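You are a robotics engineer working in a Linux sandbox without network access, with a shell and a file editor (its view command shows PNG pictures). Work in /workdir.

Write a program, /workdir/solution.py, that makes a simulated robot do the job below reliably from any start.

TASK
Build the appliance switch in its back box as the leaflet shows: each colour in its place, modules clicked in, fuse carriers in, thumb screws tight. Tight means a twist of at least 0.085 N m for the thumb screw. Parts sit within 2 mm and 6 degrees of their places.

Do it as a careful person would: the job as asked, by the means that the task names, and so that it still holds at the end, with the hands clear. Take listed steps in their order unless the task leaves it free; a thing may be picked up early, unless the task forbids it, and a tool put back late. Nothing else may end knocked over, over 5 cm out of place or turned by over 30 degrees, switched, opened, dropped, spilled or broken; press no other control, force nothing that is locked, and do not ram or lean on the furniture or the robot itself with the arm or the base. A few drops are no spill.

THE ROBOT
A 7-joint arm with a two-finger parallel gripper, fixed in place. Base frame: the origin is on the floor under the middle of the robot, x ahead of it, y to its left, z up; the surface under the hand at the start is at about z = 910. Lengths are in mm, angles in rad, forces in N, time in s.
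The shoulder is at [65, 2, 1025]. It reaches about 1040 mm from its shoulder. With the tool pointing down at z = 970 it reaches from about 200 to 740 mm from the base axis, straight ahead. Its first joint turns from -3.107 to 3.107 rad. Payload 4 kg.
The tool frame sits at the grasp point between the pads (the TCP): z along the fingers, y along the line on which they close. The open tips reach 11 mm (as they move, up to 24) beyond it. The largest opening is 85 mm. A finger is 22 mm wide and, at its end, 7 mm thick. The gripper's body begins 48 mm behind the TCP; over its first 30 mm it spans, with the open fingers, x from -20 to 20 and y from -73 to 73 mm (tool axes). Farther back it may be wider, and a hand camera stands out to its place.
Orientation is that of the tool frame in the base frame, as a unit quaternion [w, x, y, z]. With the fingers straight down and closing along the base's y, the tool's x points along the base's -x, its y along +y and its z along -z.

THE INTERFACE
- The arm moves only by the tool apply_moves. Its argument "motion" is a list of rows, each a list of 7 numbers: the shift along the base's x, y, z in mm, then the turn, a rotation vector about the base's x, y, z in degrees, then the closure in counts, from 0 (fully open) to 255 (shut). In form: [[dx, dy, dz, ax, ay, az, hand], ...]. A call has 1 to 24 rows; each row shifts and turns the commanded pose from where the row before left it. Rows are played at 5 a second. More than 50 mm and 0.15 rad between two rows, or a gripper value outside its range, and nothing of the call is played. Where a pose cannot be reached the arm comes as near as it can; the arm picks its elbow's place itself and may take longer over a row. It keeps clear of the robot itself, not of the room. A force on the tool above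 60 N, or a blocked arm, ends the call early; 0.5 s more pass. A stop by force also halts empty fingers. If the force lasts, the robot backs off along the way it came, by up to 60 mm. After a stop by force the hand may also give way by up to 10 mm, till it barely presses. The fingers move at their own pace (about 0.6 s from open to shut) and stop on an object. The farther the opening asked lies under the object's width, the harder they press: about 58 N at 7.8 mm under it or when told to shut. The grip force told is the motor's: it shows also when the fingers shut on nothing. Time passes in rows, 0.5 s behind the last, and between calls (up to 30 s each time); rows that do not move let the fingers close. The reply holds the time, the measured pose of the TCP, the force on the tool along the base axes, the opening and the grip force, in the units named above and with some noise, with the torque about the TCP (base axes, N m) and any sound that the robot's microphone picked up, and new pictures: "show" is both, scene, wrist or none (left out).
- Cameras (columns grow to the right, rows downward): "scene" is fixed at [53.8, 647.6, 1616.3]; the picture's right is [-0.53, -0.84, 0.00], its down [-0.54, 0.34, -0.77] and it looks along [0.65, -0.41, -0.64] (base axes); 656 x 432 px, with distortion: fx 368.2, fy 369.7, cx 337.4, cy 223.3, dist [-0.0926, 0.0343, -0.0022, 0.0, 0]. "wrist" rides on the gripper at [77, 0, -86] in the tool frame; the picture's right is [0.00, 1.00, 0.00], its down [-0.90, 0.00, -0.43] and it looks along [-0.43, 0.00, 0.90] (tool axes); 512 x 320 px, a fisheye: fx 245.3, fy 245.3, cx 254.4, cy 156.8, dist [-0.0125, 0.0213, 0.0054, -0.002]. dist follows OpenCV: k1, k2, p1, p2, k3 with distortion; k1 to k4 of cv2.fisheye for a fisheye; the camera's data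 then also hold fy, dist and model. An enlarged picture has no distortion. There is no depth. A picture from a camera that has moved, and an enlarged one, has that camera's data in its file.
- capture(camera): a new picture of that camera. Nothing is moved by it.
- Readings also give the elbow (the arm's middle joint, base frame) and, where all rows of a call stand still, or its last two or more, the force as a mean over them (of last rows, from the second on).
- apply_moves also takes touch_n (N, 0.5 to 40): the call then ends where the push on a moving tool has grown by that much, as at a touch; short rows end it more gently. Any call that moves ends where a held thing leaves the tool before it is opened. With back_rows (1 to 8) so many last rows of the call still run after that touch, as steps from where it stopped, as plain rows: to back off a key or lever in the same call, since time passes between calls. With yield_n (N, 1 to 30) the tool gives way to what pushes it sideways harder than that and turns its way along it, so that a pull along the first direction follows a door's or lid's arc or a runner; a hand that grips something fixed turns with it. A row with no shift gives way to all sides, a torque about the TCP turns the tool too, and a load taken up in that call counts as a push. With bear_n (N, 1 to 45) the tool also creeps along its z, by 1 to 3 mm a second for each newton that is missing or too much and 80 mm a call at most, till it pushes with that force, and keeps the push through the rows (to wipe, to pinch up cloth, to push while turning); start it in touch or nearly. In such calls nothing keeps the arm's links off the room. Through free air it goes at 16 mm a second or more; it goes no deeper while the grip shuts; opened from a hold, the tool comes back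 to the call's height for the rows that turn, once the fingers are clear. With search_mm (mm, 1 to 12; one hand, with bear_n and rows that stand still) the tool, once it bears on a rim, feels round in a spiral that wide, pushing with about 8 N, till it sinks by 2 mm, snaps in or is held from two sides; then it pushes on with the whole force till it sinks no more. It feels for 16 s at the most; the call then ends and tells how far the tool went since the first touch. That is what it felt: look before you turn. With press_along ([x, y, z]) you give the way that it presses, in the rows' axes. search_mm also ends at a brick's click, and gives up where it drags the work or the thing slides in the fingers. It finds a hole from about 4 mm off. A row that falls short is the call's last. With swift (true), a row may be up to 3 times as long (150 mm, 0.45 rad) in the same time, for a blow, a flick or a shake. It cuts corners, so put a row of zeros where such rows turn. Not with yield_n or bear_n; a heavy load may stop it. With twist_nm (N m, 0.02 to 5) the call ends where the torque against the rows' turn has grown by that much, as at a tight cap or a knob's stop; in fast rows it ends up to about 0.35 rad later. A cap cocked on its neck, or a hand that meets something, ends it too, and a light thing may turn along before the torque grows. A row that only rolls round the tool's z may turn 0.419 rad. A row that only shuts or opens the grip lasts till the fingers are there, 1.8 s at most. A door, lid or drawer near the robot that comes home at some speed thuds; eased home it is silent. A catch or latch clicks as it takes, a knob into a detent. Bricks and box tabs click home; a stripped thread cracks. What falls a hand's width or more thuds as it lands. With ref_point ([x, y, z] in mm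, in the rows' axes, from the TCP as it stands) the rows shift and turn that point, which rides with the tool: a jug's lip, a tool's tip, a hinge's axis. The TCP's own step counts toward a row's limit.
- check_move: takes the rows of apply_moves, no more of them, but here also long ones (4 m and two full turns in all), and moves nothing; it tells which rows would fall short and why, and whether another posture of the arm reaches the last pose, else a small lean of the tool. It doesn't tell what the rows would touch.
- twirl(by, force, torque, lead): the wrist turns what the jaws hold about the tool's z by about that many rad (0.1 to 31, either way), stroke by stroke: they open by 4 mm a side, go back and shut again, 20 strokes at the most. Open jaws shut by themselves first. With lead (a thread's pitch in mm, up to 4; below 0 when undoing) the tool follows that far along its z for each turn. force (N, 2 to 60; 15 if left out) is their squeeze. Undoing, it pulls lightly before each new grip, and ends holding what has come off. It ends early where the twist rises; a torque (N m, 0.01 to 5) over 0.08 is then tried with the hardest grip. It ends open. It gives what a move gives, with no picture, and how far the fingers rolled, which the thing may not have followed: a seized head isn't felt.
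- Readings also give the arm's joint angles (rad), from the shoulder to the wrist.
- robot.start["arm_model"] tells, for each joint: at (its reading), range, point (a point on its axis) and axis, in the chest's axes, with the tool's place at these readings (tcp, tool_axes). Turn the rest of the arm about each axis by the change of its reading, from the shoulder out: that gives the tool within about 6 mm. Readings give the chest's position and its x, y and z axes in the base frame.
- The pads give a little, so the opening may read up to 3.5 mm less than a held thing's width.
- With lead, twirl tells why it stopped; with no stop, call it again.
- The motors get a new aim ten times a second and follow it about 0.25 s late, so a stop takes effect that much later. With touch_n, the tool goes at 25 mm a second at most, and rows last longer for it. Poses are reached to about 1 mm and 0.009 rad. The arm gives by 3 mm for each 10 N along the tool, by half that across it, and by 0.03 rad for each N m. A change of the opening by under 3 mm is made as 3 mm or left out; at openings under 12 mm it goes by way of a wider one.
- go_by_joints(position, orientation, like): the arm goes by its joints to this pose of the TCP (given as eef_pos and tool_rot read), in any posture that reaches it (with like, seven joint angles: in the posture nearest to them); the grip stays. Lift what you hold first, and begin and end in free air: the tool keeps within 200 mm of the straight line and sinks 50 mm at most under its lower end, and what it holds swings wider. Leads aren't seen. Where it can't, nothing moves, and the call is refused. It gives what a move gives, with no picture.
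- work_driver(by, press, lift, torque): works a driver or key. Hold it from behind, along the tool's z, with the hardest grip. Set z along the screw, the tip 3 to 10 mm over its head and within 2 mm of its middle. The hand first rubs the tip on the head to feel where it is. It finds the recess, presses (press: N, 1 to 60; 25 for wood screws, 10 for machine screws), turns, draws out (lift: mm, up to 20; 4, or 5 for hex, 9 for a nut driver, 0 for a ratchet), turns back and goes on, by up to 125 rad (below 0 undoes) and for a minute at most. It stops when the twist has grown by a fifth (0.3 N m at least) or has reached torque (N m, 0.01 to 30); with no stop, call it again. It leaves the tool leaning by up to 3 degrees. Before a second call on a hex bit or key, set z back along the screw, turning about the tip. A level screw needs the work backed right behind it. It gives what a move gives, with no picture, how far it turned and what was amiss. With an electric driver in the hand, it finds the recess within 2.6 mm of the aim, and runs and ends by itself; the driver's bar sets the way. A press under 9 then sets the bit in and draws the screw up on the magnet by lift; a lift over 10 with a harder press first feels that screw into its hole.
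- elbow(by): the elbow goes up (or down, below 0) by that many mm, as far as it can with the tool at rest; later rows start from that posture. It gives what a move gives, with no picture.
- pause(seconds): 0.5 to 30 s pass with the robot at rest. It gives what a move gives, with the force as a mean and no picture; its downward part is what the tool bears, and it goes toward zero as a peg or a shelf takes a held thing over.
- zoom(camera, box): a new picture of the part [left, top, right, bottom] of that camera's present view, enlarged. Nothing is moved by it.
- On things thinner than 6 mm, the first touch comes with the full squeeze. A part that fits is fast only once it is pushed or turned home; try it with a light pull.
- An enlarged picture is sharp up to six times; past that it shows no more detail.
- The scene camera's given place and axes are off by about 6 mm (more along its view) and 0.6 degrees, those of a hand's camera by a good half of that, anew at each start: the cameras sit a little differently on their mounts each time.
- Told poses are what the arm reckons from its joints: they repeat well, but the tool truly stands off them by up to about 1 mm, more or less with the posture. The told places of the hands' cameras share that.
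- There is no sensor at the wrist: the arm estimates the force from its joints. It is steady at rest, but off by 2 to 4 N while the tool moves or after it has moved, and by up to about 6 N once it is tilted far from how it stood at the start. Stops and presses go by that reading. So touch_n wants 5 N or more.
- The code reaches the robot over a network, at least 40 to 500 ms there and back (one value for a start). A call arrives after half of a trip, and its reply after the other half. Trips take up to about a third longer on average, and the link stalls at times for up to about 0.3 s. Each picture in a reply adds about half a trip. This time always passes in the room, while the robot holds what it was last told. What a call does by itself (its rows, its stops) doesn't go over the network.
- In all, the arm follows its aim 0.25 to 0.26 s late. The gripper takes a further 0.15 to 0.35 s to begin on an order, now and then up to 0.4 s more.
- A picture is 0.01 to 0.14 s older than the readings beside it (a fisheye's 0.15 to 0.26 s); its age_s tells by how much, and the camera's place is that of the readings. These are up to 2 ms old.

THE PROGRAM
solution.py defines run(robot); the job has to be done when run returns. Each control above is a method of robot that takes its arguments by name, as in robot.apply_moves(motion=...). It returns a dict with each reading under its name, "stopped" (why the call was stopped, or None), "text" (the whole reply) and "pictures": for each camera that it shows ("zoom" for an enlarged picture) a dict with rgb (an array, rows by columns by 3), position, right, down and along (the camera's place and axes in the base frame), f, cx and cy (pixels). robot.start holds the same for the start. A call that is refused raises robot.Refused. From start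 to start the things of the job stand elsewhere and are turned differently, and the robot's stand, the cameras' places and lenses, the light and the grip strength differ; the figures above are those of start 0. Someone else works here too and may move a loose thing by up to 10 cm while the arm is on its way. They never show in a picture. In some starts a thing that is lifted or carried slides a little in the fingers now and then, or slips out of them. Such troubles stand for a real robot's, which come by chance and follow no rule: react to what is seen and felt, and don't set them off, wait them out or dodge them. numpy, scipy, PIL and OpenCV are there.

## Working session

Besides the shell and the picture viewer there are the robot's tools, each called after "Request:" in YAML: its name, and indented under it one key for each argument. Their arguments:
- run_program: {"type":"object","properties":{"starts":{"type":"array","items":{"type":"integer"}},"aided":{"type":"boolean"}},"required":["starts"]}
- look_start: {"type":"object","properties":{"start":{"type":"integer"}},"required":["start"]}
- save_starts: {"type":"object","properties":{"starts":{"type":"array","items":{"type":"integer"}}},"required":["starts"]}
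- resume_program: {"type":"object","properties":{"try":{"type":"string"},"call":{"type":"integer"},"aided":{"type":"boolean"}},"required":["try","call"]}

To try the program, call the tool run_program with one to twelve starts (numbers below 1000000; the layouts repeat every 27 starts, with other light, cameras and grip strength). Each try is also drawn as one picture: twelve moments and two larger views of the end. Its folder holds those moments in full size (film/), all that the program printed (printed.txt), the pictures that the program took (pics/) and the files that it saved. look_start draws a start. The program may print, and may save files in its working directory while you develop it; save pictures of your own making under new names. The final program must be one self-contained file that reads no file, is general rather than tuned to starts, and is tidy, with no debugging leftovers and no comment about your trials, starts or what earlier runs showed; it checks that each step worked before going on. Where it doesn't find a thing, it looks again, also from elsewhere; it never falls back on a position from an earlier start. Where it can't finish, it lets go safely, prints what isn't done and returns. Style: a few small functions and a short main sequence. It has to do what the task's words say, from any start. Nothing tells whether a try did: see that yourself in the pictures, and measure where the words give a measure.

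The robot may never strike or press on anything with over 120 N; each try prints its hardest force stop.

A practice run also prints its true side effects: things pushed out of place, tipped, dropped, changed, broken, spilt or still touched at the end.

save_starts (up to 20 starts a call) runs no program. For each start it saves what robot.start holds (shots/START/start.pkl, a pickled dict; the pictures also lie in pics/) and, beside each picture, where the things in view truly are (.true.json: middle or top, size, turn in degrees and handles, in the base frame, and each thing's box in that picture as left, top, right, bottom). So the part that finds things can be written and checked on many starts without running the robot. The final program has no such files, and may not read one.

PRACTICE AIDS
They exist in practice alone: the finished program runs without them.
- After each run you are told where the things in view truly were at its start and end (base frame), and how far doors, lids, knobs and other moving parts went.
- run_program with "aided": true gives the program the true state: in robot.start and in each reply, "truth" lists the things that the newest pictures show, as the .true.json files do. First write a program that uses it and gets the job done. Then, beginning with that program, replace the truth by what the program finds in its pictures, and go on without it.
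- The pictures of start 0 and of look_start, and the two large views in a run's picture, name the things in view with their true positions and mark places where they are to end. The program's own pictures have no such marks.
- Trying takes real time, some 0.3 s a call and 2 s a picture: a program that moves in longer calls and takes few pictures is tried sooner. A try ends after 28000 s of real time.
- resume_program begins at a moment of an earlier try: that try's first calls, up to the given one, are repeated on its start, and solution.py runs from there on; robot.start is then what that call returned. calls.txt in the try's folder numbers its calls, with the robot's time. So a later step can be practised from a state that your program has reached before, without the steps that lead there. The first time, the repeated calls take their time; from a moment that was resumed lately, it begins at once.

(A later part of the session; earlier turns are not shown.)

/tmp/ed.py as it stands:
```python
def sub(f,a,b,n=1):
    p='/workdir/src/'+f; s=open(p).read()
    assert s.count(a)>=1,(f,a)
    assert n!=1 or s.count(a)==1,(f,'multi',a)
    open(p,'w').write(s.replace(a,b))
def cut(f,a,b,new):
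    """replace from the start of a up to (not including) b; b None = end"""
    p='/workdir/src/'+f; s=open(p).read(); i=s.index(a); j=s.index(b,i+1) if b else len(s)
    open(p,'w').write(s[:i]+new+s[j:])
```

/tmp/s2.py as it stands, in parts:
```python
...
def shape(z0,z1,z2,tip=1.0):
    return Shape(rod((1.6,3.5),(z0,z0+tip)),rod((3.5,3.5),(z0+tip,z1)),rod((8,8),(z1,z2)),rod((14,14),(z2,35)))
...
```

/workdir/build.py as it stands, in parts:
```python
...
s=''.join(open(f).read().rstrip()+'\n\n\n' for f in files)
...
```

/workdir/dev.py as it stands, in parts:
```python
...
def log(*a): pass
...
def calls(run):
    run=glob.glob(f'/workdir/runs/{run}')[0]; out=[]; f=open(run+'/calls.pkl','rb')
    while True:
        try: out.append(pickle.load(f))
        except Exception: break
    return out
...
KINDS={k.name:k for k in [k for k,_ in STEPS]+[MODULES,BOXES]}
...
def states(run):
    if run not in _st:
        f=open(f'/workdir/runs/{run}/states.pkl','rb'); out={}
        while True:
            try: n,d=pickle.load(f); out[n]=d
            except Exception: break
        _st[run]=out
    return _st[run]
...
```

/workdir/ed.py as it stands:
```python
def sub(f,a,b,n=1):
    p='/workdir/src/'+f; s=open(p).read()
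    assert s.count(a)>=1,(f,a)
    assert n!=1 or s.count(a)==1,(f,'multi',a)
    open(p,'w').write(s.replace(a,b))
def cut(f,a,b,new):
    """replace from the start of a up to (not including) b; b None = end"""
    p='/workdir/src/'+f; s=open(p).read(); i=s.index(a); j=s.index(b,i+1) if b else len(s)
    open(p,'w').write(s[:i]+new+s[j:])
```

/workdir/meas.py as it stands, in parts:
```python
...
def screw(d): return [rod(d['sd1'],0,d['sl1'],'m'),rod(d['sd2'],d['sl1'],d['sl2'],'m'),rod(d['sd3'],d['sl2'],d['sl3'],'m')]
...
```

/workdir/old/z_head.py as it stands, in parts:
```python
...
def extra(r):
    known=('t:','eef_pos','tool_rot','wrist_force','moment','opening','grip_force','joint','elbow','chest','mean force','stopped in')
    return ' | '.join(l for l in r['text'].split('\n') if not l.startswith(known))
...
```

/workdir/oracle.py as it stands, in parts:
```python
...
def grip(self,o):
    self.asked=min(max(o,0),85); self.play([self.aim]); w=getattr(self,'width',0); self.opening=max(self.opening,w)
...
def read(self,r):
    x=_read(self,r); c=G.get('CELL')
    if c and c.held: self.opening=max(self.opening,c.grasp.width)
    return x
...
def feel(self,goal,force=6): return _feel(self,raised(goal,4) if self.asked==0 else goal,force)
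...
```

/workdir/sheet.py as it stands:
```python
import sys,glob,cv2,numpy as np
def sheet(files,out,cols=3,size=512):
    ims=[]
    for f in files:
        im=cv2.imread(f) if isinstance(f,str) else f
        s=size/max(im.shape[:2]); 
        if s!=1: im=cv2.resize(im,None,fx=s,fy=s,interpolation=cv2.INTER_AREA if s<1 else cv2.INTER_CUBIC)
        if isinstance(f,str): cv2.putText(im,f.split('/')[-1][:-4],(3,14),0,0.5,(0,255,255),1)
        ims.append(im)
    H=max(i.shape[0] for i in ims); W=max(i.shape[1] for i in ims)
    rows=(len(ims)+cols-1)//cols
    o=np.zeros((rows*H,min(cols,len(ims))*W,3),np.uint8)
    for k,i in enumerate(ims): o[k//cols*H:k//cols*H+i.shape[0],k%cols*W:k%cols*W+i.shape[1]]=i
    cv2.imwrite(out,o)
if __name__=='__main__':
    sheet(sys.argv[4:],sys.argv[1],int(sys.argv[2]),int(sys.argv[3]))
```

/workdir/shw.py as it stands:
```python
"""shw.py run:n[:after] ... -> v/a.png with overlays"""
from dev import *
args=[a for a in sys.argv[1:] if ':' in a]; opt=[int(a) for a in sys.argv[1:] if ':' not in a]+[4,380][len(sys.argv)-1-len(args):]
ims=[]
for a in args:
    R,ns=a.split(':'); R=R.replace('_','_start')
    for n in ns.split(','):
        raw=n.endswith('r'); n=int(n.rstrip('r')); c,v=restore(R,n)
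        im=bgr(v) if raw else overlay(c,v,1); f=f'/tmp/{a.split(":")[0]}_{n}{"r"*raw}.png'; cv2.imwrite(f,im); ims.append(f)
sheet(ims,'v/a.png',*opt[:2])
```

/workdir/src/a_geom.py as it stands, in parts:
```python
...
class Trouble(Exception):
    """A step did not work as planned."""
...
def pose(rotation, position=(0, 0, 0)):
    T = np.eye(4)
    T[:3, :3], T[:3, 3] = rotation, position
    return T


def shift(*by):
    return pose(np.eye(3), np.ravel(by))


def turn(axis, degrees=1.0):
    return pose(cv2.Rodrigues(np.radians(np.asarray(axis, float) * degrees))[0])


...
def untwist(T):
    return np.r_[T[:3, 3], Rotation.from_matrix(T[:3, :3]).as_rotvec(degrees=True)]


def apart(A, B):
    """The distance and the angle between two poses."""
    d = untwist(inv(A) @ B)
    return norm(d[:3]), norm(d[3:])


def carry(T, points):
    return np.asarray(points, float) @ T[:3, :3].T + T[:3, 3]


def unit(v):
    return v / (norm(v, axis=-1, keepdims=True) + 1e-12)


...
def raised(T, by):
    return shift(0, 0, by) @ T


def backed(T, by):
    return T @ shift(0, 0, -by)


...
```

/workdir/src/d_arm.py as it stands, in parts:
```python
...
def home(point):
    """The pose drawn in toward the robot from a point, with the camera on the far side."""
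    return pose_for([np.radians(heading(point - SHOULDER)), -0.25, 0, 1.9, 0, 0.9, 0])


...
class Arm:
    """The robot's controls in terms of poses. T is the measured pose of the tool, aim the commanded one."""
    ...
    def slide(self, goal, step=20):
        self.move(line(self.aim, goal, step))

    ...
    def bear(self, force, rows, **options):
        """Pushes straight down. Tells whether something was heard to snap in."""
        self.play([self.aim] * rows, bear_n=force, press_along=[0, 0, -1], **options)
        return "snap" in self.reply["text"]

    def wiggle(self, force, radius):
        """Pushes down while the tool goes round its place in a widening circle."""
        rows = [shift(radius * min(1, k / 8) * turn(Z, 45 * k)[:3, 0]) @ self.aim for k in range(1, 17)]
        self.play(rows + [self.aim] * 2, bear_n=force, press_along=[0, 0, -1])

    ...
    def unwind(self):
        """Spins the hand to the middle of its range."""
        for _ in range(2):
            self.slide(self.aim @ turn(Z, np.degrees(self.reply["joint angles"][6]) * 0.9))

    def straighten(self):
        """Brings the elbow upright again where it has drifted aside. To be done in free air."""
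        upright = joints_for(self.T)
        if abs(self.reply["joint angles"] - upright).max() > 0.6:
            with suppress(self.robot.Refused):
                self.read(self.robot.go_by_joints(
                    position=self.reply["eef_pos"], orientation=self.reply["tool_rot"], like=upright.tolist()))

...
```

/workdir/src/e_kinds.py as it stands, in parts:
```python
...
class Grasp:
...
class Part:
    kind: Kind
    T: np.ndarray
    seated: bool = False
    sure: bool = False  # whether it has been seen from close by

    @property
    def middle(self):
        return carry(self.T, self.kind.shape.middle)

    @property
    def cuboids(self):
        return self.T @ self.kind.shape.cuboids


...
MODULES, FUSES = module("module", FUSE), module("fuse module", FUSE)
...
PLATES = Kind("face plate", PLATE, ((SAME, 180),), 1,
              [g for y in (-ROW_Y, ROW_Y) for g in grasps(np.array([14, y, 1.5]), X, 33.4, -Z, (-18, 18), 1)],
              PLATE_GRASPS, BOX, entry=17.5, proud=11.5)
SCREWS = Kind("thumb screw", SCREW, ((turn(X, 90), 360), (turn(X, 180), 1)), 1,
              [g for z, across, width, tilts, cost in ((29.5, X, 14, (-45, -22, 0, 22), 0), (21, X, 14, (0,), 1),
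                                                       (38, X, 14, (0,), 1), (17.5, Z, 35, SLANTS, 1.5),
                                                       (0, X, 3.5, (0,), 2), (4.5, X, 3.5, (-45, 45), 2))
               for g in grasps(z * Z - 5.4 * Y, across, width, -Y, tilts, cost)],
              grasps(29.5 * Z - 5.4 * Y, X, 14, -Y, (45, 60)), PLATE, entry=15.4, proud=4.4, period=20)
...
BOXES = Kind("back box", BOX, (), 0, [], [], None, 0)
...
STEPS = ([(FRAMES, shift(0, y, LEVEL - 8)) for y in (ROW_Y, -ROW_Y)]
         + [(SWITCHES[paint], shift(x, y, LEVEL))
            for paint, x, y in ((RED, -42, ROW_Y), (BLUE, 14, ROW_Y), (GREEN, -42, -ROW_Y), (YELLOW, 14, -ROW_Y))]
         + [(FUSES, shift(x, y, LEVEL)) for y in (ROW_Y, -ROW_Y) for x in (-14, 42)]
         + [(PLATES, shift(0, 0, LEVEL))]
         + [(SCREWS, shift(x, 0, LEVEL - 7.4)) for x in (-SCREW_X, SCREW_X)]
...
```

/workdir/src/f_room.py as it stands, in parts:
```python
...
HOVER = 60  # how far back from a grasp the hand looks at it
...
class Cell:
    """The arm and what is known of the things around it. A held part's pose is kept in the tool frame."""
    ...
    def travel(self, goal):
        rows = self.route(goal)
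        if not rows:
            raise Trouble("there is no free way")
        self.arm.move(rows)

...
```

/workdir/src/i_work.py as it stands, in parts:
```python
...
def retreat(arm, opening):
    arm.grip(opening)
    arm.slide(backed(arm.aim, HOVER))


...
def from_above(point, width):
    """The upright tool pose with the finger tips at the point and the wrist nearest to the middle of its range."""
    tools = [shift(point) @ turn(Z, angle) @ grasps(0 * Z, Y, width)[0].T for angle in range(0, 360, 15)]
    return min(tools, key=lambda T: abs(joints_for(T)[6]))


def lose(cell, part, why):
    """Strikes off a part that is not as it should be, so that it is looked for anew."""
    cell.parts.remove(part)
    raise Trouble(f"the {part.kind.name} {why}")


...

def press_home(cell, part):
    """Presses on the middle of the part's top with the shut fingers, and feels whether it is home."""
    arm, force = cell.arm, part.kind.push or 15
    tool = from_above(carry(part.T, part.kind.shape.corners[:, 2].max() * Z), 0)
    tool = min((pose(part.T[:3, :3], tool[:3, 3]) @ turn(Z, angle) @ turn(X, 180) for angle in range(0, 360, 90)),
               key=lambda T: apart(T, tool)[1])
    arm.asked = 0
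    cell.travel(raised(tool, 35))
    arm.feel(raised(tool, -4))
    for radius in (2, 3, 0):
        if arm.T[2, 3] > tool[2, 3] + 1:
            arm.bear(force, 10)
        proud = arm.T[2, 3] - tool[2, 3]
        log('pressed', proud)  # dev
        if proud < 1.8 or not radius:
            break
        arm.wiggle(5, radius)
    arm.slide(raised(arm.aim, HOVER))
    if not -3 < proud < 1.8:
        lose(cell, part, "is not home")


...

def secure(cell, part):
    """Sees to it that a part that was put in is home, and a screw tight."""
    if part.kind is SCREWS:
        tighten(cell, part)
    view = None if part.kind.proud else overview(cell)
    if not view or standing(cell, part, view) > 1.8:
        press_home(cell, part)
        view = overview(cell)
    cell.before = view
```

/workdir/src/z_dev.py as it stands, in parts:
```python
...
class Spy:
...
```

```bash
cd /workdir && awk -F'[][ ]' '$2>=484 && $2<=497' runs/019_start12/log.txt | cut -c1-420; cat > /tmp/a.py <<'E'
from dev import *
C=calls('019_start12'); S=states('019_start12'); B=S[max(S)]['bench']
for n,name,kw,r in C:
    if 480<=n<=500:
        for t in r.get('truth') or []:
            if 'screw' in t['name'] or 'plate' in t['name']: print(n,name,t['name'],carry(inv(B),t['centre']),t['tilt'],t['yaw'])
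E
./rx /tmp/a.py | head -40
```

```text
[484 1285s]    . ('apply_moves', {}, 1) [524.5, 22.0, 1018.9] F [-1.1, 3.9, -2.4] op 13.9 q3 0.49 
[485 1286s]    . ('apply_moves', {'touch_n': 6}, 2) [524.2, 22.3, 1007.0] F [0.0, 3.4, -1.5] op 13.9 q3 0.51 
[485 1286s] touch 15.31 [-11.05   0.75 -10.6   -0.1   -0.38  -0.16]
[486 1288s]    . ('apply_moves', {'bear_n': 6, 'press_along': [0, 0, -1]}, 5) [524.6, 22.5, 1006.9] F [-0.6, 4.0, 5.4] op 13.9 q3 0.51 
[486 1288s] bore 15.21
[487 1304s]    . ('apply_moves', {'bear_n': 10, 'press_along': [0, 0, -1], 'search_mm': 4}, 8) [521.8, 21.2, 995.7] F [-0.8, 3.3, -2.0] op 13.9 q3 0.5 the tool went since the first touch: [-2.9, -1.5, -11.1]
[487 1304s] searched 4.01 [-1.94  2.93 -3.75  3.59  0.45  1.09]
[488 1305s]    . ('apply_moves', {'bear_n': 2, 'press_along': [0, 0, -1]}, 5) [521.9, 21.3, 996.0] F [-1.1, 3.9, 2.0] op 13.9 q3 0.5 
[488 1305s] off middle [0.13 1.16 4.52]
[489 1307s]    . ('apply_moves', {}, 1) [521.9, 21.4, 994.1] F [0.6, 3.4, -1.6] op 19.6 q3 0.5 
[490 1309s]    . ('apply_moves', {}, 4) [510.6, -19.7, 1036.2] F [0.4, 5.2, -3.2] op 19.6 q3 0.53 
[491 1313s]    . ('apply_moves', {}, 16) [527.6, 40.4, 1036.0] F [-0.2, 0.4, 0.3] op 31.6 q3 0.27 
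[492 1315s]    . ('apply_moves', {'touch_n': 7}, 2) [527.6, 40.3, 1006.1] F [1.1, 1.3, 0.4] op 31.6 q3 0.29 
[493 1316s]    . ('apply_moves', {}, 1) [527.7, 40.2, 1006.1] F [0.9, 1.6, 0.5] op 13.9 q3 0.29 
[493 1316s] screw gripped 13.9 [-0.03  0.35  0.73  0.34  0.11  0.23]
[494 1321s]    . ('apply_moves', {'bear_n': 4, 'press_along': [0, 0, -1]}, 18) [528.2, 40.4, 1003.4] F [2.4, 1.3, -0.3] op 13.6 q3 0.28 
[495 1322s]    . ('apply_moves', {'bear_n': 2, 'press_along': [0, 0, -1]}, 3) [528.0, 40.3, 1002.2] F [2.9, 1.6, 1.6] op 13.6 q3 0.28 
[495 1322s] screw wiggled [0.27 0.25 4.63 0.34 0.46 0.23]
[496 1344s]    . ('twirl', {'by': 12.5, 'force': 15, 'torque': 0.13, 'lead': 0.8}, 0) [528.0, 40.8, 998.0] F [0.3, 0.1, 1.4] op 0.0 q3 0.33 heard: thud, thud, thud, thud | fingers rolled: 3.491 | strokes: 2 | stopped: the grip shut on nothing
[496 1344s] twirled 0 [ 0.27 -0.25  8.83 -0.23  0.   19.92]
[497 1346s]    . ('apply_moves', {}, 1) [528.1, 41.0, 1001.2] F [0.3, 1.0, -0.7] op 0.0 q3 0.33 
480 apply_moves face plate [ 0.85  1.44 53.27] 0 -90.0
480 apply_moves thumb screw [-159.21  -20.1     6.27] 90 -150.0
481 apply_moves face plate [ 0.85  1.44 53.27] 0 -90.0
481 apply_moves thumb screw [-159.21  -20.1    51.27] 90 -150.0
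482 apply_moves face plate [ 0.85  1.44 53.27] 0 -90.0
482 apply_moves thumb screw [59.85  0.28 94.27] 0 -107.0
483 zoom face plate [ 0.85  1.44 53.27] 0 -90.0
483 zoom thumb screw [59.85  0.28 94.27] 0 -107.0
484 apply_moves face plate [ 0.85  1.44 53.27] 0 -90.0
484 apply_moves thumb screw [59.85  0.28 87.27] 1 -107.0
485 apply_moves face plate [ 0.85  1.44 53.27] 0 -90.0
485 apply_moves thumb screw [59.85  0.28 74.27] 1 -107.0
486 apply_moves face plate [ 0.85  1.44 53.27] 0 -90.0
486 apply_moves thumb screw [58.85  0.28 74.27] 1 -107.0
487 apply_moves face plate [ 0.85  1.44 53.27] 0 -90.0
487 apply_moves thumb screw [60.85 -0.73 66.27] 3 -108.0
488 apply_moves face plate [ 0.85  1.44 53.27] 0 -90.0
488 apply_moves thumb screw [60.85 -0.73 66.27] 4 -108.0
489 apply_moves face plate [ 0.85  1.44 53.27] 0 -90.0
489 apply_moves thumb screw [63.85 -0.74 66.27] 14 -108.0
490 apply_moves face plate [ 0.85  1.44 53.27] 0 -90.0
490 apply_moves thumb screw [63.85 -0.74 66.27] 14 -108.0
491 apply_moves face plate [ 0.85  1.44 53.27] 0 -90.0
491 apply_moves thumb screw [63.85 -0.74 66.27] 14 -108.0
492 apply_moves face plate [ 0.85  1.44 53.27] 0 -90.0
492 apply_moves thumb screw [63.85 -0.74 66.27] 14 -108.0
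493 apply_moves face plate [ 0.85  1.44 53.27] 0 -90.0
493 apply_moves thumb screw [61.84 -1.73 66.27] 10 -108.0
494 apply_moves face plate [ 0.85  1.44 53.27] 0 -90.0
494 apply_moves thumb screw [61.84 -2.73 70.27] 11 -117.0
495 apply_moves face plate [ 0.85  1.44 53.27] 0 -90.0
495 apply_moves thumb screw [61.84 -2.73 69.27] 12 -117.0
496 twirl face plate [ 0.85  1.44 53.27] 0 -90.0
496 twirl thumb screw [-1281.12  -336.92  -905.72] 77 171.0
497 apply_moves face plate [ 0.85  1.44 53.27] 0 -90.0
497 apply_moves thumb screw [-1281.12  -336.92  -905.72] 77 171.0
498 twirl face plate [ 0.85  1.44 53.27] 0 -90.0
498 twirl thumb screw [-1281.12  -336.92  -905.72] 77 171.0
499 apply_moves face plate [ 0.85  1.44 53.27] 0 -90.0
499 apply_moves thumb screw [-1281.12  -336.92  -905.72] 77 171.0
```

```bash
cd /workdir; cat runs/019_start12/calls.txt | sed -n 480,493p | cut -c1-160; ls runs/019_start12; python3 shw.py 019_12:483,483r 2 512
```

```text
480 1275.6 s apply_moves
481 1277.4 s apply_moves
482 1283.0 s apply_moves
483 1283.3 s zoom
484 1284.7 s apply_moves
485 1286.5 s apply_moves
486 1288.3 s apply_moves
487 1303.6 s apply_moves
488 1305.4 s apply_moves
489 1306.9 s apply_moves
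490 1308.6 s apply_moves
491 1312.7 s apply_moves
492 1314.7 s apply_moves
493 1316.2 s apply_moves
calls.pkl
calls.txt
film
film.png
log.txt
pics
printed.txt
solution.py
states.pkl
```

View /workdir/v/a.png

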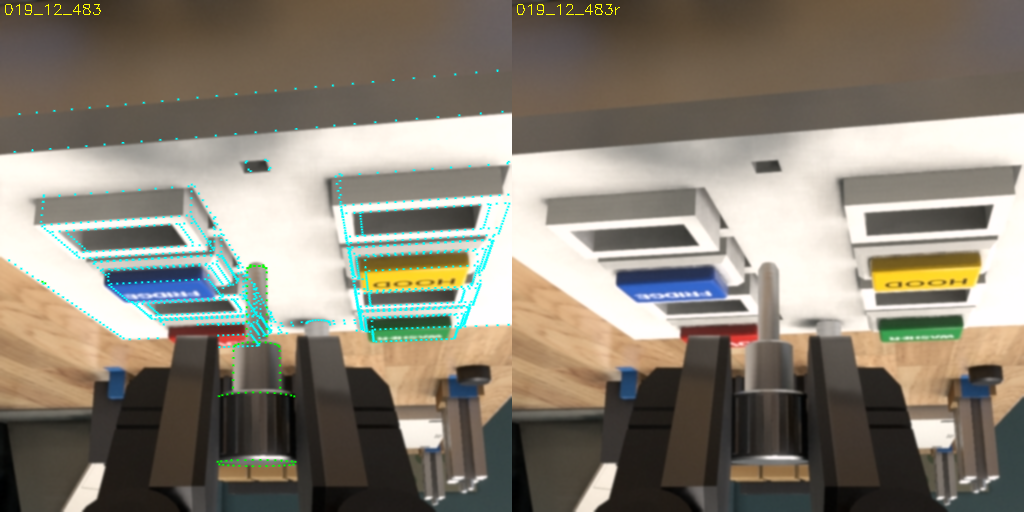

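```bash
cd /workdir && cat > /tmp/a.py <<'E'
from dev import *
import re
for R in sorted(os.listdir('runs')):
    if R<'017': continue
    S=states(R); L=[l for l in open(f'runs/{R}/log.txt') if ']    .' not in l]
    for n in sorted(S):
        d=S[n]
        if d['held'] and d['held'][0]=='thumb screw':
            cam=d['T']@d['camera']; tip=(d['T']@d['held'][1])[:3,3]
            el=np.degrees(np.arcsin(unit(cam[:3,3]-tip)[2])); tilt=np.degrees(np.arccos(-d['T'][2,2]))
            ev=[]
            for l in L:
                k=int(l[1:].split()[0])
                if n<=k<=n+8:
                    m=re.match(r'\[\d+ \d+s\] (host \[.{17}|touch \S+|bore \S+|searched \S+|wiggled \S+|off middle.*|in hand \[.*?\])',l)
                    if m: ev.append(m[1])
            print(R,n,f'el {el:.0f} tilt {tilt:.0f}',*ev,sep=' | ')
E
./rx /tmp/a.py | cut -c1-260
```

```text
017_start0 | 412 | el 19 tilt 45 | in hand [ 0.51 -0.   -0.01] | host [ 1.02  0.2   0.09 | touch 15.26 | bore 15.16 | searched 13.36 | in hand [-0.33 -0.04  0.05] | host [ 2.01 -1.19  0.5 
017_start0 | 420 | el 19 tilt 45 | in hand [-0.33 -0.04  0.05] | host [ 2.01 -1.19  0.5  | touch 13.07 | bore 12.97 | searched 10.87 | in hand [-3.74  0.19  0.14] | host [-0.06 -0.96  0.54
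017_start0 | 428 | el 19 tilt 46 | in hand [-3.74  0.19  0.14] | host [-0.06 -0.96  0.54 | touch 3.91
017_start3 | 449 | el 20 tilt 45 | in hand [-0.27 -0.18  1.3 ] | host [-0.2  -1.42  0.58 | touch 3.16
017_start3 | 487 | el 19 tilt 45 | in hand [ 0.03 -0.09  0.63] | host [-1.4  -0.26  0.37 | touch 4.06
017_start4 | 374 | el 19 tilt 45 | in hand [ 1.22  0.04 -1.85] | host [ 0.2  -0.6   0.44 | touch 15.3 | bore 15.2 | searched 5.8
017_start4 | 415 | el 20 tilt 45 | in hand [-0.06  0.   -0.14] | host [-1.51 -1.11  0.39 | touch 6.85 | bore 6.65
017_start6 | 364 | el 31 tilt 30 | in hand [ 0.41 -0.02  0.62] | host [ 0.95 -0.19  0.39 | touch 14.86 | bore 14.86 | searched 6.66
017_start6 | 417 | el 18 tilt 45 | in hand [ 0.   -0.06  0.4 ] | host [-1.78 -0.3   0.05 | touch 25.94 | bore 25.44 | searched 20.74 | in hand [-1.39  0.    9.12]
017_start6 | 425 | el 18 tilt 45 | in hand [-1.39  0.    9.12]
019_start0 | 376 | el 20 tilt 45 | in hand [ 0.2  -0.17 -0.31] | host [ 0.65 -0.85  0.6  | touch 14.63 | bore 9.23 | wiggled 4.33 | off middle [0.44 0.83 4.97]
019_start1 | 428 | el 32 tilt 30 | in hand [ 0.54 -0.08  0.52] | host [ 0.4  -0.49 -0.04 | touch 7.51 | bore 7.51 | wiggled 7.51 | wiggled 4.51 | off middle [0.07 1.29 4.55]
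019_start1 | 474 | el 32 tilt 30 | in hand [-0.06  0.16  0.23] | host [-0.09  0.83  0.02 | touch 15.32 | bore 15.22 | searched 4.72 | off middle [-0.35  3.85  4.73]
019_start12 | 440 | el 19 tilt 45 | in hand [-0.02  0.12 -0.24] | host [ 0.93  0.71 -0.32 | touch 4.87 | off middle [0.65 0.47 4.62]
019_start12 | 483 | el 19 tilt 45 | in hand [ 0.23  0.01 -0.04] | host [-0.41 -0.23  0.24 | touch 15.31 | bore 15.21 | searched 4.01 | off middle [0.13 1.16 4.52]
019_start13 | 397 | el 32 tilt 30 | in hand [ 0.32 -0.23  0.64] | host [ 0.69 -2.13  0.97 | touch 5.04 | off middle [ 0.84 -0.35  5.98]
019_start13 | 499 | el 20 tilt 45 | in hand [-1.19 -0.08  2.74] | host [ 0.35 -1.45  0.82 | touch 3.84 | off middle [ 0.73 -1.82  4.87]
019_start2 | 477 | el 19 tilt 45 | in hand [ 0.16  0.05 -0.11] | host [ 0.35 -0.22  0.12 | touch 7.02 | bore 6.92 | wiggled 4.32 | off middle [-0.08  0.73  4.49]
019_start2 | 577 | el 19 tilt 45 | in hand [ 0.54 -0.12 -0.  ] | host [-0.85  0.81  0.17 | touch 4.39 | off middle [0.06 0.8  4.52]
019_start6 | 388 | el 31 tilt 30 | in hand [0.15 0.08 0.46] | host [ 1.28 -1.25  0.44 | touch 14.04 | bore 7.24 | wiggled 7.14 | wiggled 7.14
019_start6 | 397 | el 31 tilt 31 | in hand [-0.01  0.08  0.05] | host [ 1.5  -1.1   0.33 | touch 7.1 | bore 7.1 | wiggled 7.1 | wiggled 7.0
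019_start6 | 406 | el 30 tilt 31 | in hand [ 0.01  0.05 -0.17] | host [ 1.84 -1.16  0.48 | touch 7.22 | bore 7.12 | wiggled 7.12 | wiggled 7.02
019_start6 | 451 | el 18 tilt 45 | in hand [ 0.02  0.12 -0.2 ] | host [-0.74 -0.49  0.32 | touch 7.06 | bore 6.86 | wiggled 6.96 | wiggled 3.86 | off middle [0.7  0.14 4.3 ]
019_start6 | 498 | el 18 tilt 45 | in hand [0.39 0.12 0.22] | host [ 0.23 -0.21  0.09 | touch 15.19 | bore 15.19 | searched 3.39 | off middle [0.27 0.58 3.41]
019_start7 | 373 | el 18 tilt 45 | in hand [ 0.62 -0.01 -0.34] | host [-0.43  0.3  -0.25 | touch 7.3 | bore 7.2 | wiggled 7.2 | wiggled 4.3 | off middle [-0.2   1.79  4.12]
019_start7 | 418 | el 31 tilt 30 | in hand [ 0.16 -0.04  0.2 ] | host [-0.9   0.47 -0.02 | touch 4.35 | off middle [-0.35  1.47  4.35]
```

```bash
cd /workdir && for R in runs/019_* runs/017_*; do echo -n "$R: "; grep -h "\] pressed" $R/log.txt | awk '{printf "%s ", $4}'; echo; done; grep -h "screw wiggled" runs/019_*/log.txt | cut -c1-80 | head -14
```

```text
runs/019_start0: 0.27 -0.23 0.17 
runs/019_start1: 0.2 -0.7 -0.2 -0.4 
runs/019_start11: 
runs/019_start12: -0.83 -0.23 
runs/019_start13: -0.57 -0.17 -0.37 -0.87 
runs/019_start2: 0.6 -0.1 0.4 0.3 
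runs/019_start4: 
runs/019_start5: 
runs/019_start6: 8.25 0.85 1.25 1.35 0.85 
runs/019_start7: -0.41 -0.01 -0.11 
runs/019_start9: 
runs/017_start0: 
runs/017_start10: 
runs/017_start3: 11.22 0.12 
runs/017_start4: 
runs/017_start6: 
runs/017_start7: 
[388 780s] screw wiggled [-0.55 -0.11  0.43  0.05  0.47 -0.06]
[441 925s] screw wiggled [ 0.52  0.14 -0.    0.13 -0.1   0.07]
[486 1208s] screw wiggled [ 0.3   0.3   0.5  -0.23  0.   -0.  ]
[449 1022s] screw wiggled [-0.31  0.07  0.33  0.13 -0.1  -0.17]
[495 1322s] screw wiggled [0.27 0.25 4.63 0.34 0.46 0.23]
[406 793s] screw wiggled [ 0.37 -0.08  0.47 -0.11 -0.23  0.23]
[508 1148s] screw wiggled [ 0.21  0.23  0.37 -0.34 -0.23 -0.  ]
[489 1054s] screw wiggled [ 0.32 -0.06 -0.5  -0.05 -0.25 -0.13]
[586 1421s] screw wiggled [-0.14  0.15  0.1  -0.24  0.08 -0.06]
[464 948s] screw wiggled [ 0.86 -0.44 -0.55 -0.23  0.    0.34]
[510 1236s] screw wiggled [0.34 0.28 0.45 0.01 0.11 0.06]
[386 821s] screw wiggled [ 0.11 -0.26  0.11 -0.3   0.12  0.08]
[427 1090s] screw wiggled [-0.43  0.14  0.51 -0.28  0.16  0.34]
```

```bash
cd /workdir && cat > /tmp/e1.py <<'E'
from ed import *
sub('e_kinds.py','''    sure: bool = False  # whether it has been seen from close by
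''','''    sure: bool = False  # whether it has been seen from close by
    felt: float = 0  # how far above its seat it was last felt
''')
cut('i_work.py','def press_home','def secure','''def touch_top(cell, part):
    """Sets the shut fingers on the middle of a part's top. Gives their height when the part is home."""
    tool = from_above(carry(part.T, part.kind.shape.corners[:, 2].max() * Z), 0)
    tool = min((pose(part.T[:3, :3], tool[:3, 3]) @ turn(Z, angle) @ turn(X, 180) for angle in range(0, 360, 90)),
               key=lambda T: apart(T, tool)[1])
    cell.arm.asked = 0
    cell.travel(raised(tool, 35))
    cell.arm.feel(raised(tool, -4))
    return tool[2, 3]


def press_home(cell, part):
    """Presses on a part, and feels whether it is home."""
    arm, level = cell.arm, touch_top(cell, part)
    for radius in (2, 3, 0):
        if arm.T[2, 3] > level + 1:
            arm.bear(part.kind.push or 15, 10)
        part.felt = arm.T[2, 3] - level
        log('pressed', part.felt)  # dev
        if part.felt < 1.8 or not radius:
            break
        arm.wiggle(5, radius)
    arm.slide(raised(arm.aim, HOVER))
    if not -3 < part.felt < 1.8:
        lose(cell, part, "is not home")


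def grip_head(cell, screw, tool):
    arm = cell.arm
    arm.asked = 36
    arm.slide(backed(tool, 22))
    if arm.feel(tool, 7) < 2:
        arm.grip(8)
    log('screw gripped', arm.opening, untwist(inv(tool) @ arm.T))  # dev
    if abs(arm.opening - 14) > 3:
        retreat(arm, 36)
        lose(cell, screw, "does not stand in its hole")


def settle(cell, screw, tool):
    """Feels whether a screw has sunk into the box's lug. If not, rights it from two sides and feels for the hole."""
    arm, plate = cell.arm, next(part for part in cell.parts if part.kind is PLATES)
    for radius in (1, 1.5, 2, 2.5, 0):
        level = touch_top(cell, screw) + plate.felt
        screw.felt = arm.T[2, 3] - level
        log('screw felt', screw.felt)  # dev
        arm.slide(raised(arm.aim, 12))
        if screw.felt < SCREWS.proud + 1.8:
            return
        if radius:
            grip_head(cell, screw, tool @ turn(Z, 90))
            arm.grip(36)
            grip_head(cell, screw, tool)
            arm.wiggle(4, radius)
            log('screw wiggled', untwist(inv(tool) @ arm.T))  # dev
            arm.bear(2, 3)
            retreat(arm, 36)
    lose(cell, screw, "does not find its thread")


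def tighten(cell, screw):
    """Turns a thumb screw until it is tight at two tries in a row."""
    arm, tool, stops = cell.arm, from_above(carry(screw.T, 30 * Z), 14), 0
    settle(cell, screw, tool)
    grip_head(cell, screw, tool)
    for _ in range(7):
        stopped = arm.read(arm.robot.twirl(by=12.5, force=15, torque=0.13, lead=0.8))
        stops, arm.asked = stops + 1 if stopped and "twist" in stopped else 0, arm.opening
        log('twirled', stops, untwist(inv(tool) @ arm.T))  # dev
        if stops == 2 or arm.opening < 14:
            break
        if arm.T[2, 3] < tool[2, 3] - 3:
            arm.slide(raised(arm.aim, 3))
    arm.slide(raised(arm.aim, HOVER))
    arm.unwind()
    arm.straighten()
    if stops < 2:
        raise Trouble("the thumb screw does not get tight")


''')
E
./rx /tmp/e1.py
cat > resume.py <<'E'
"""resume.py RUN N code.py : dev build that restores the cell as at zoom call N, then runs test(cell) from code.py"""
from dev import *
import base64,subprocess
R=sys.argv[1].replace('_','_start'); S=states(R); d=dict(S[int(sys.argv[2])]); lens=next(s['lens'] for s in S.values() if s['lens'])
d['lens']={k:lens[k] for k in ('f','cx','cy')}
f=lambda x: x.tolist() if isinstance(x,np.ndarray) else [f(y) for y in x] if isinstance(x,(list,tuple)) else {k:f(v) for k,v in x.items()} if isinstance(x,dict) else x.item() if isinstance(x,np.generic) else x
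open('/tmp/extra.py','w').write(f'''STATE = {f(d)!r}
def run(robot):
    d = STATE; KINDS = {{k.name: k for k in [k for k, _ in STEPS] + [MODULES, BOXES]}}
    c = globals()['CELL'] = Cell.__new__(Cell); a = c.arm = Arm.__new__(Arm); P = lambda t: Part(KINDS[t[0]], np.array(t[1]), *t[2:])
    c.parts = [P(t) for t in d['parts']]; c.held = d['held'] and P(d['held']); c.grasp = d['grasp'] and Grasp(np.array(d['grasp'][0]), *d['grasp'][1:])
    c.bench, c.leaflet, c.before, c.first, c.tried = np.array(d['bench']), np.array(d['leaflet']), None, [], []
    a.robot = robot; a.camera, a.gains, a.asked, a.lens = np.array(d['camera']), np.array(d['gains']), d['asked'], dict(d['lens'], rgb=np.zeros((320, 512, 1)))
    a.read(robot.start); test(c)
'''+open(sys.argv[3]).read())
subprocess.run(['python3','build.py','dev','/tmp/extra.py'])
E
cat > /tmp/x1.py <<'E'
def tr(cell):
    for t in Spy.truth:
        if 'screw' in t['name'] or 'plate' in t['name']: log('   truth', t['name'], carry(inv(cell.bench), t['centre']).round(1), t['tilt'])
def test(cell):
    arm = cell.arm; seat = cell.bench @ STEPS[12][1]; screw = cell.held; cell.held = None; screw.T = seat; screw.seated = True; cell.parts.append(screw)
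    next(p for p in cell.parts if p.kind is PLATES).felt = -0.83
    tool = from_above(carry(screw.T, 30 * Z), 14)
    for k in range(7):
        log('TRIAL', k); tr(cell)
        try: settle(cell, screw, tool)
        except Trouble as e: log('TROUBLE', e); tr(cell); return
        tr(cell)
        grip_head(cell, screw, tool); arm.slide(raised(arm.aim, 5)); arm.slide(shift(2.5 * turn(Z, 100 * k)[:3, 0]) @ arm.aim); arm.feel(raised(arm.aim, -6)); log('set down', untwist(inv(tool) @ arm.T)); retreat(arm, 36)
E
python3 resume.py 019_12 483 /tmp/x1.py
```

```text
dev 1659 lines
```

Request:
resume_program:
  try: "019_start12"
  call: 490
  aided: true

```text
start 12: the program ran to its end; ended at 1491 s after 105 calls; force stops 0; side effects: none; picture: runs/020_start12/film.png
truly, at the start (base frame, mm): grid frame middle [459.0, -59.0, 914.0], turned -177.0 degrees; grid frame middle [725.0, -156.0, 914.0], turned -42.0 degrees; fuse carrier middle [735.0, 75.0, 922.0], turned 148.0 degrees; fuse carrier middle [423.0, 289.0, 922.0], turned 3.0 degrees; fuse carrier middle [606.0, 288.0, 922.0], turned 158.0 degrees; fuse carrier middle [638.0, 204.0, 922.0], turned 119.0 degrees; face plate middle [493.0, -185.0, 936.0], turned -90.0 degrees; red switch module middle [691.0, 138.0, 923.0], turned 16.0 degrees; fuse module middle [669.0, 356.0, 923.0], turned 171.0 degrees; blue switch module middle [461.0, 225.0, 923.0], turned -167.0 degrees; fuse module middle [512.0, 420.0, 923.0], turned -136.0 degrees; green switch module middle [487.0, 528.0, 923.0], turned -79.0 degrees; fuse module middle [473.0, 305.0, 923.0], turned 134.0 degrees; yellow switch module middle [625.0, 451.0, 923.0], turned 41.0 degrees; fuse module middle [696.0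, 256.0, 923.0], turned 156.0 degrees; thumb screw middle [601.0, -255.0, 917.0], turned 114.0 degrees
truly, at the end (base frame, mm): fuse carrier middle [735.0, 75.0, 922.0], turned 148.0 degrees; fuse carrier middle [423.0, 289.0, 922.0], turned 3.0 degrees; fuse carrier middle [606.0, 288.0, 922.0], turned 158.0 degrees; fuse carrier middle [638.0, 204.0, 922.0], turned 119.0 degrees; face plate middle [528.0, 100.0, 964.0], turned -90.0 degrees; red switch module middle [560.0, 142.0, 958.0], turned -90.0 degrees; fuse module middle [498.0, 114.0, 956.0], turned -90.0 degrees; blue switch module middle [560.0, 86.0, 958.0], turned -90.0 degrees; fuse module middle [498.0, 58.0, 956.0], turned -90.0 degrees; green switch module middle [498.0, 142.0, 958.0], turned -90.0 degrees; fuse module middle [560.0, 58.0, 956.0], turned -90.0 degrees; yellow switch module middle [498.0, 86.0, 958.0], turned -90.0 degrees; fuse module middle [560.0, 114.0, 956.0], turned -90.0 degrees; thumb screw middle [528.0, 39.0, 975.0], turned -128.0 degrees; thumb screw middle [528.0, 160.0, 970.0], turned 102.0 degrees; leaflet middle [872.0, 144.0, 1043.0], turned -88.0 degrees
```

```bash
cd /workdir; grep -v "\]    \." runs/020_start12/log.txt | grep -v "truth face" | cut -c1-150
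```

```text
[0 1309s] TRIAL 0
[0 1309s]    truth thumb screw [63.8 -0.7 66.3] 14
[2 1315s] screw felt 7.2
[6 1323s] screw gripped 13.9 [-0.15 -0.17 -0.17 -0.08 -0.08  0.08]
[10 1332s] screw gripped 13.9 [-0.03  0.15 -0.47 -0.11  0.   -0.  ]
[11 1337s] screw wiggled [-0.03  0.15 -0.37 -0.11  0.11 -0.  ]
[16 1345s] screw felt 4.8
[17 1346s]    truth thumb screw [61.9  0.3 64.3] 0
[20 1351s] screw gripped 13.9 [-0.73  0.25  0.03 -0.11  0.34 -0.  ]
[23 1355s] set down [ 2.67  0.05  0.13 -0.11  0.46 -0.  ]
[25 1358s] TRIAL 1
[25 1358s]    truth thumb screw [61.9  0.3 64.3] 0
[27 1362s] screw felt 4.8
[28 1363s]    truth thumb screw [61.9  0.3 64.3] 0
[31 1368s] screw gripped 13.9 [-0.03  0.25  0.03 -0.23 -0.11 -0.  ]
[34 1372s] set down [ 0.17 -1.45 -2.77 -0.23  0.    0.23]
[36 1375s] TRIAL 2
[36 1375s]    truth thumb screw [61.9  0.3 64.3] 0
[38 1380s] screw felt 4.8
[39 1381s]    truth thumb screw [61.9  0.3 64.3] 0
[42 1386s] screw gripped 13.9 [-0.13  0.05  0.23 -0.34  0.34 -0.  ]
[45 1389s] set down [-0.43  0.15  0.03 -0.11  0.46 -0.  ]
[47 1392s] TRIAL 3
[47 1392s]    truth thumb screw [61.9  0.3 64.3] 0
[49 1396s] screw felt 4.8
[50 1397s]    truth thumb screw [61.9  0.3 64.3] 0
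[53 1403s] screw gripped 13.9 [-0.33  0.35  0.53  0.46 -0.23 -0.  ]
[56 1406s] set down [ 0.97  0.35  0.63  0.46 -0.34 -0.23]
[58 1410s] TRIAL 4
[58 1410s]    truth thumb screw [61.9  0.3 64.3] 0
[60 1414s] screw felt 4.8
[61 1415s]    truth thumb screw [61.9  0.3 64.3] 0
[64 1420s] screw gripped 13.9 [ 0.07  0.25 -0.27  0.    0.34  0.34]
[67 1424s] set down [ 2.27 -1.05 -2.97  0.    0.23  0.34]
[69 1427s] TRIAL 5
[69 1427s]    truth thumb screw [63.9  2.3 66.3] 12
[71 1431s] screw felt 7.8
[75 1439s] screw gripped 13.9 [-0.15  0.03  0.13 -0.08  0.08 -0.  ]
[79 1447s] screw gripped 13.6 [ 0.17  0.15  1.23 -0.23  0.11  0.23]
[80 1452s] screw wiggled [-0.03  0.15  4.03 -0.34  0.23  0.11]
[85 1460s] screw felt 4.9
[86 1461s]    truth thumb screw [61.9  0.3 64.3] 0
[89 1466s] screw gripped 13.9 [0.37 0.25 0.03 0.   0.23 0.23]
[92 1470s] set down [-1.33 -1.25 -2.57 -0.23  0.57  0.23]
[94 1473s] TRIAL 6
[94 1473s]    truth thumb screw [61.9  0.3 64.3] 0
[96 1477s] screw felt 4.7
[97 1478s]    truth thumb screw [61.9  0.3 64.3] 0
[100 1484s] screw gripped 13.9 [-0.03  0.05 -0.57 -0.34  0.    0.23]
[103 1487s] set down [-0.33  0.45 -0.47 -0.11  0.11  0.11]
[105 1490s] end, cpu 3.1
```

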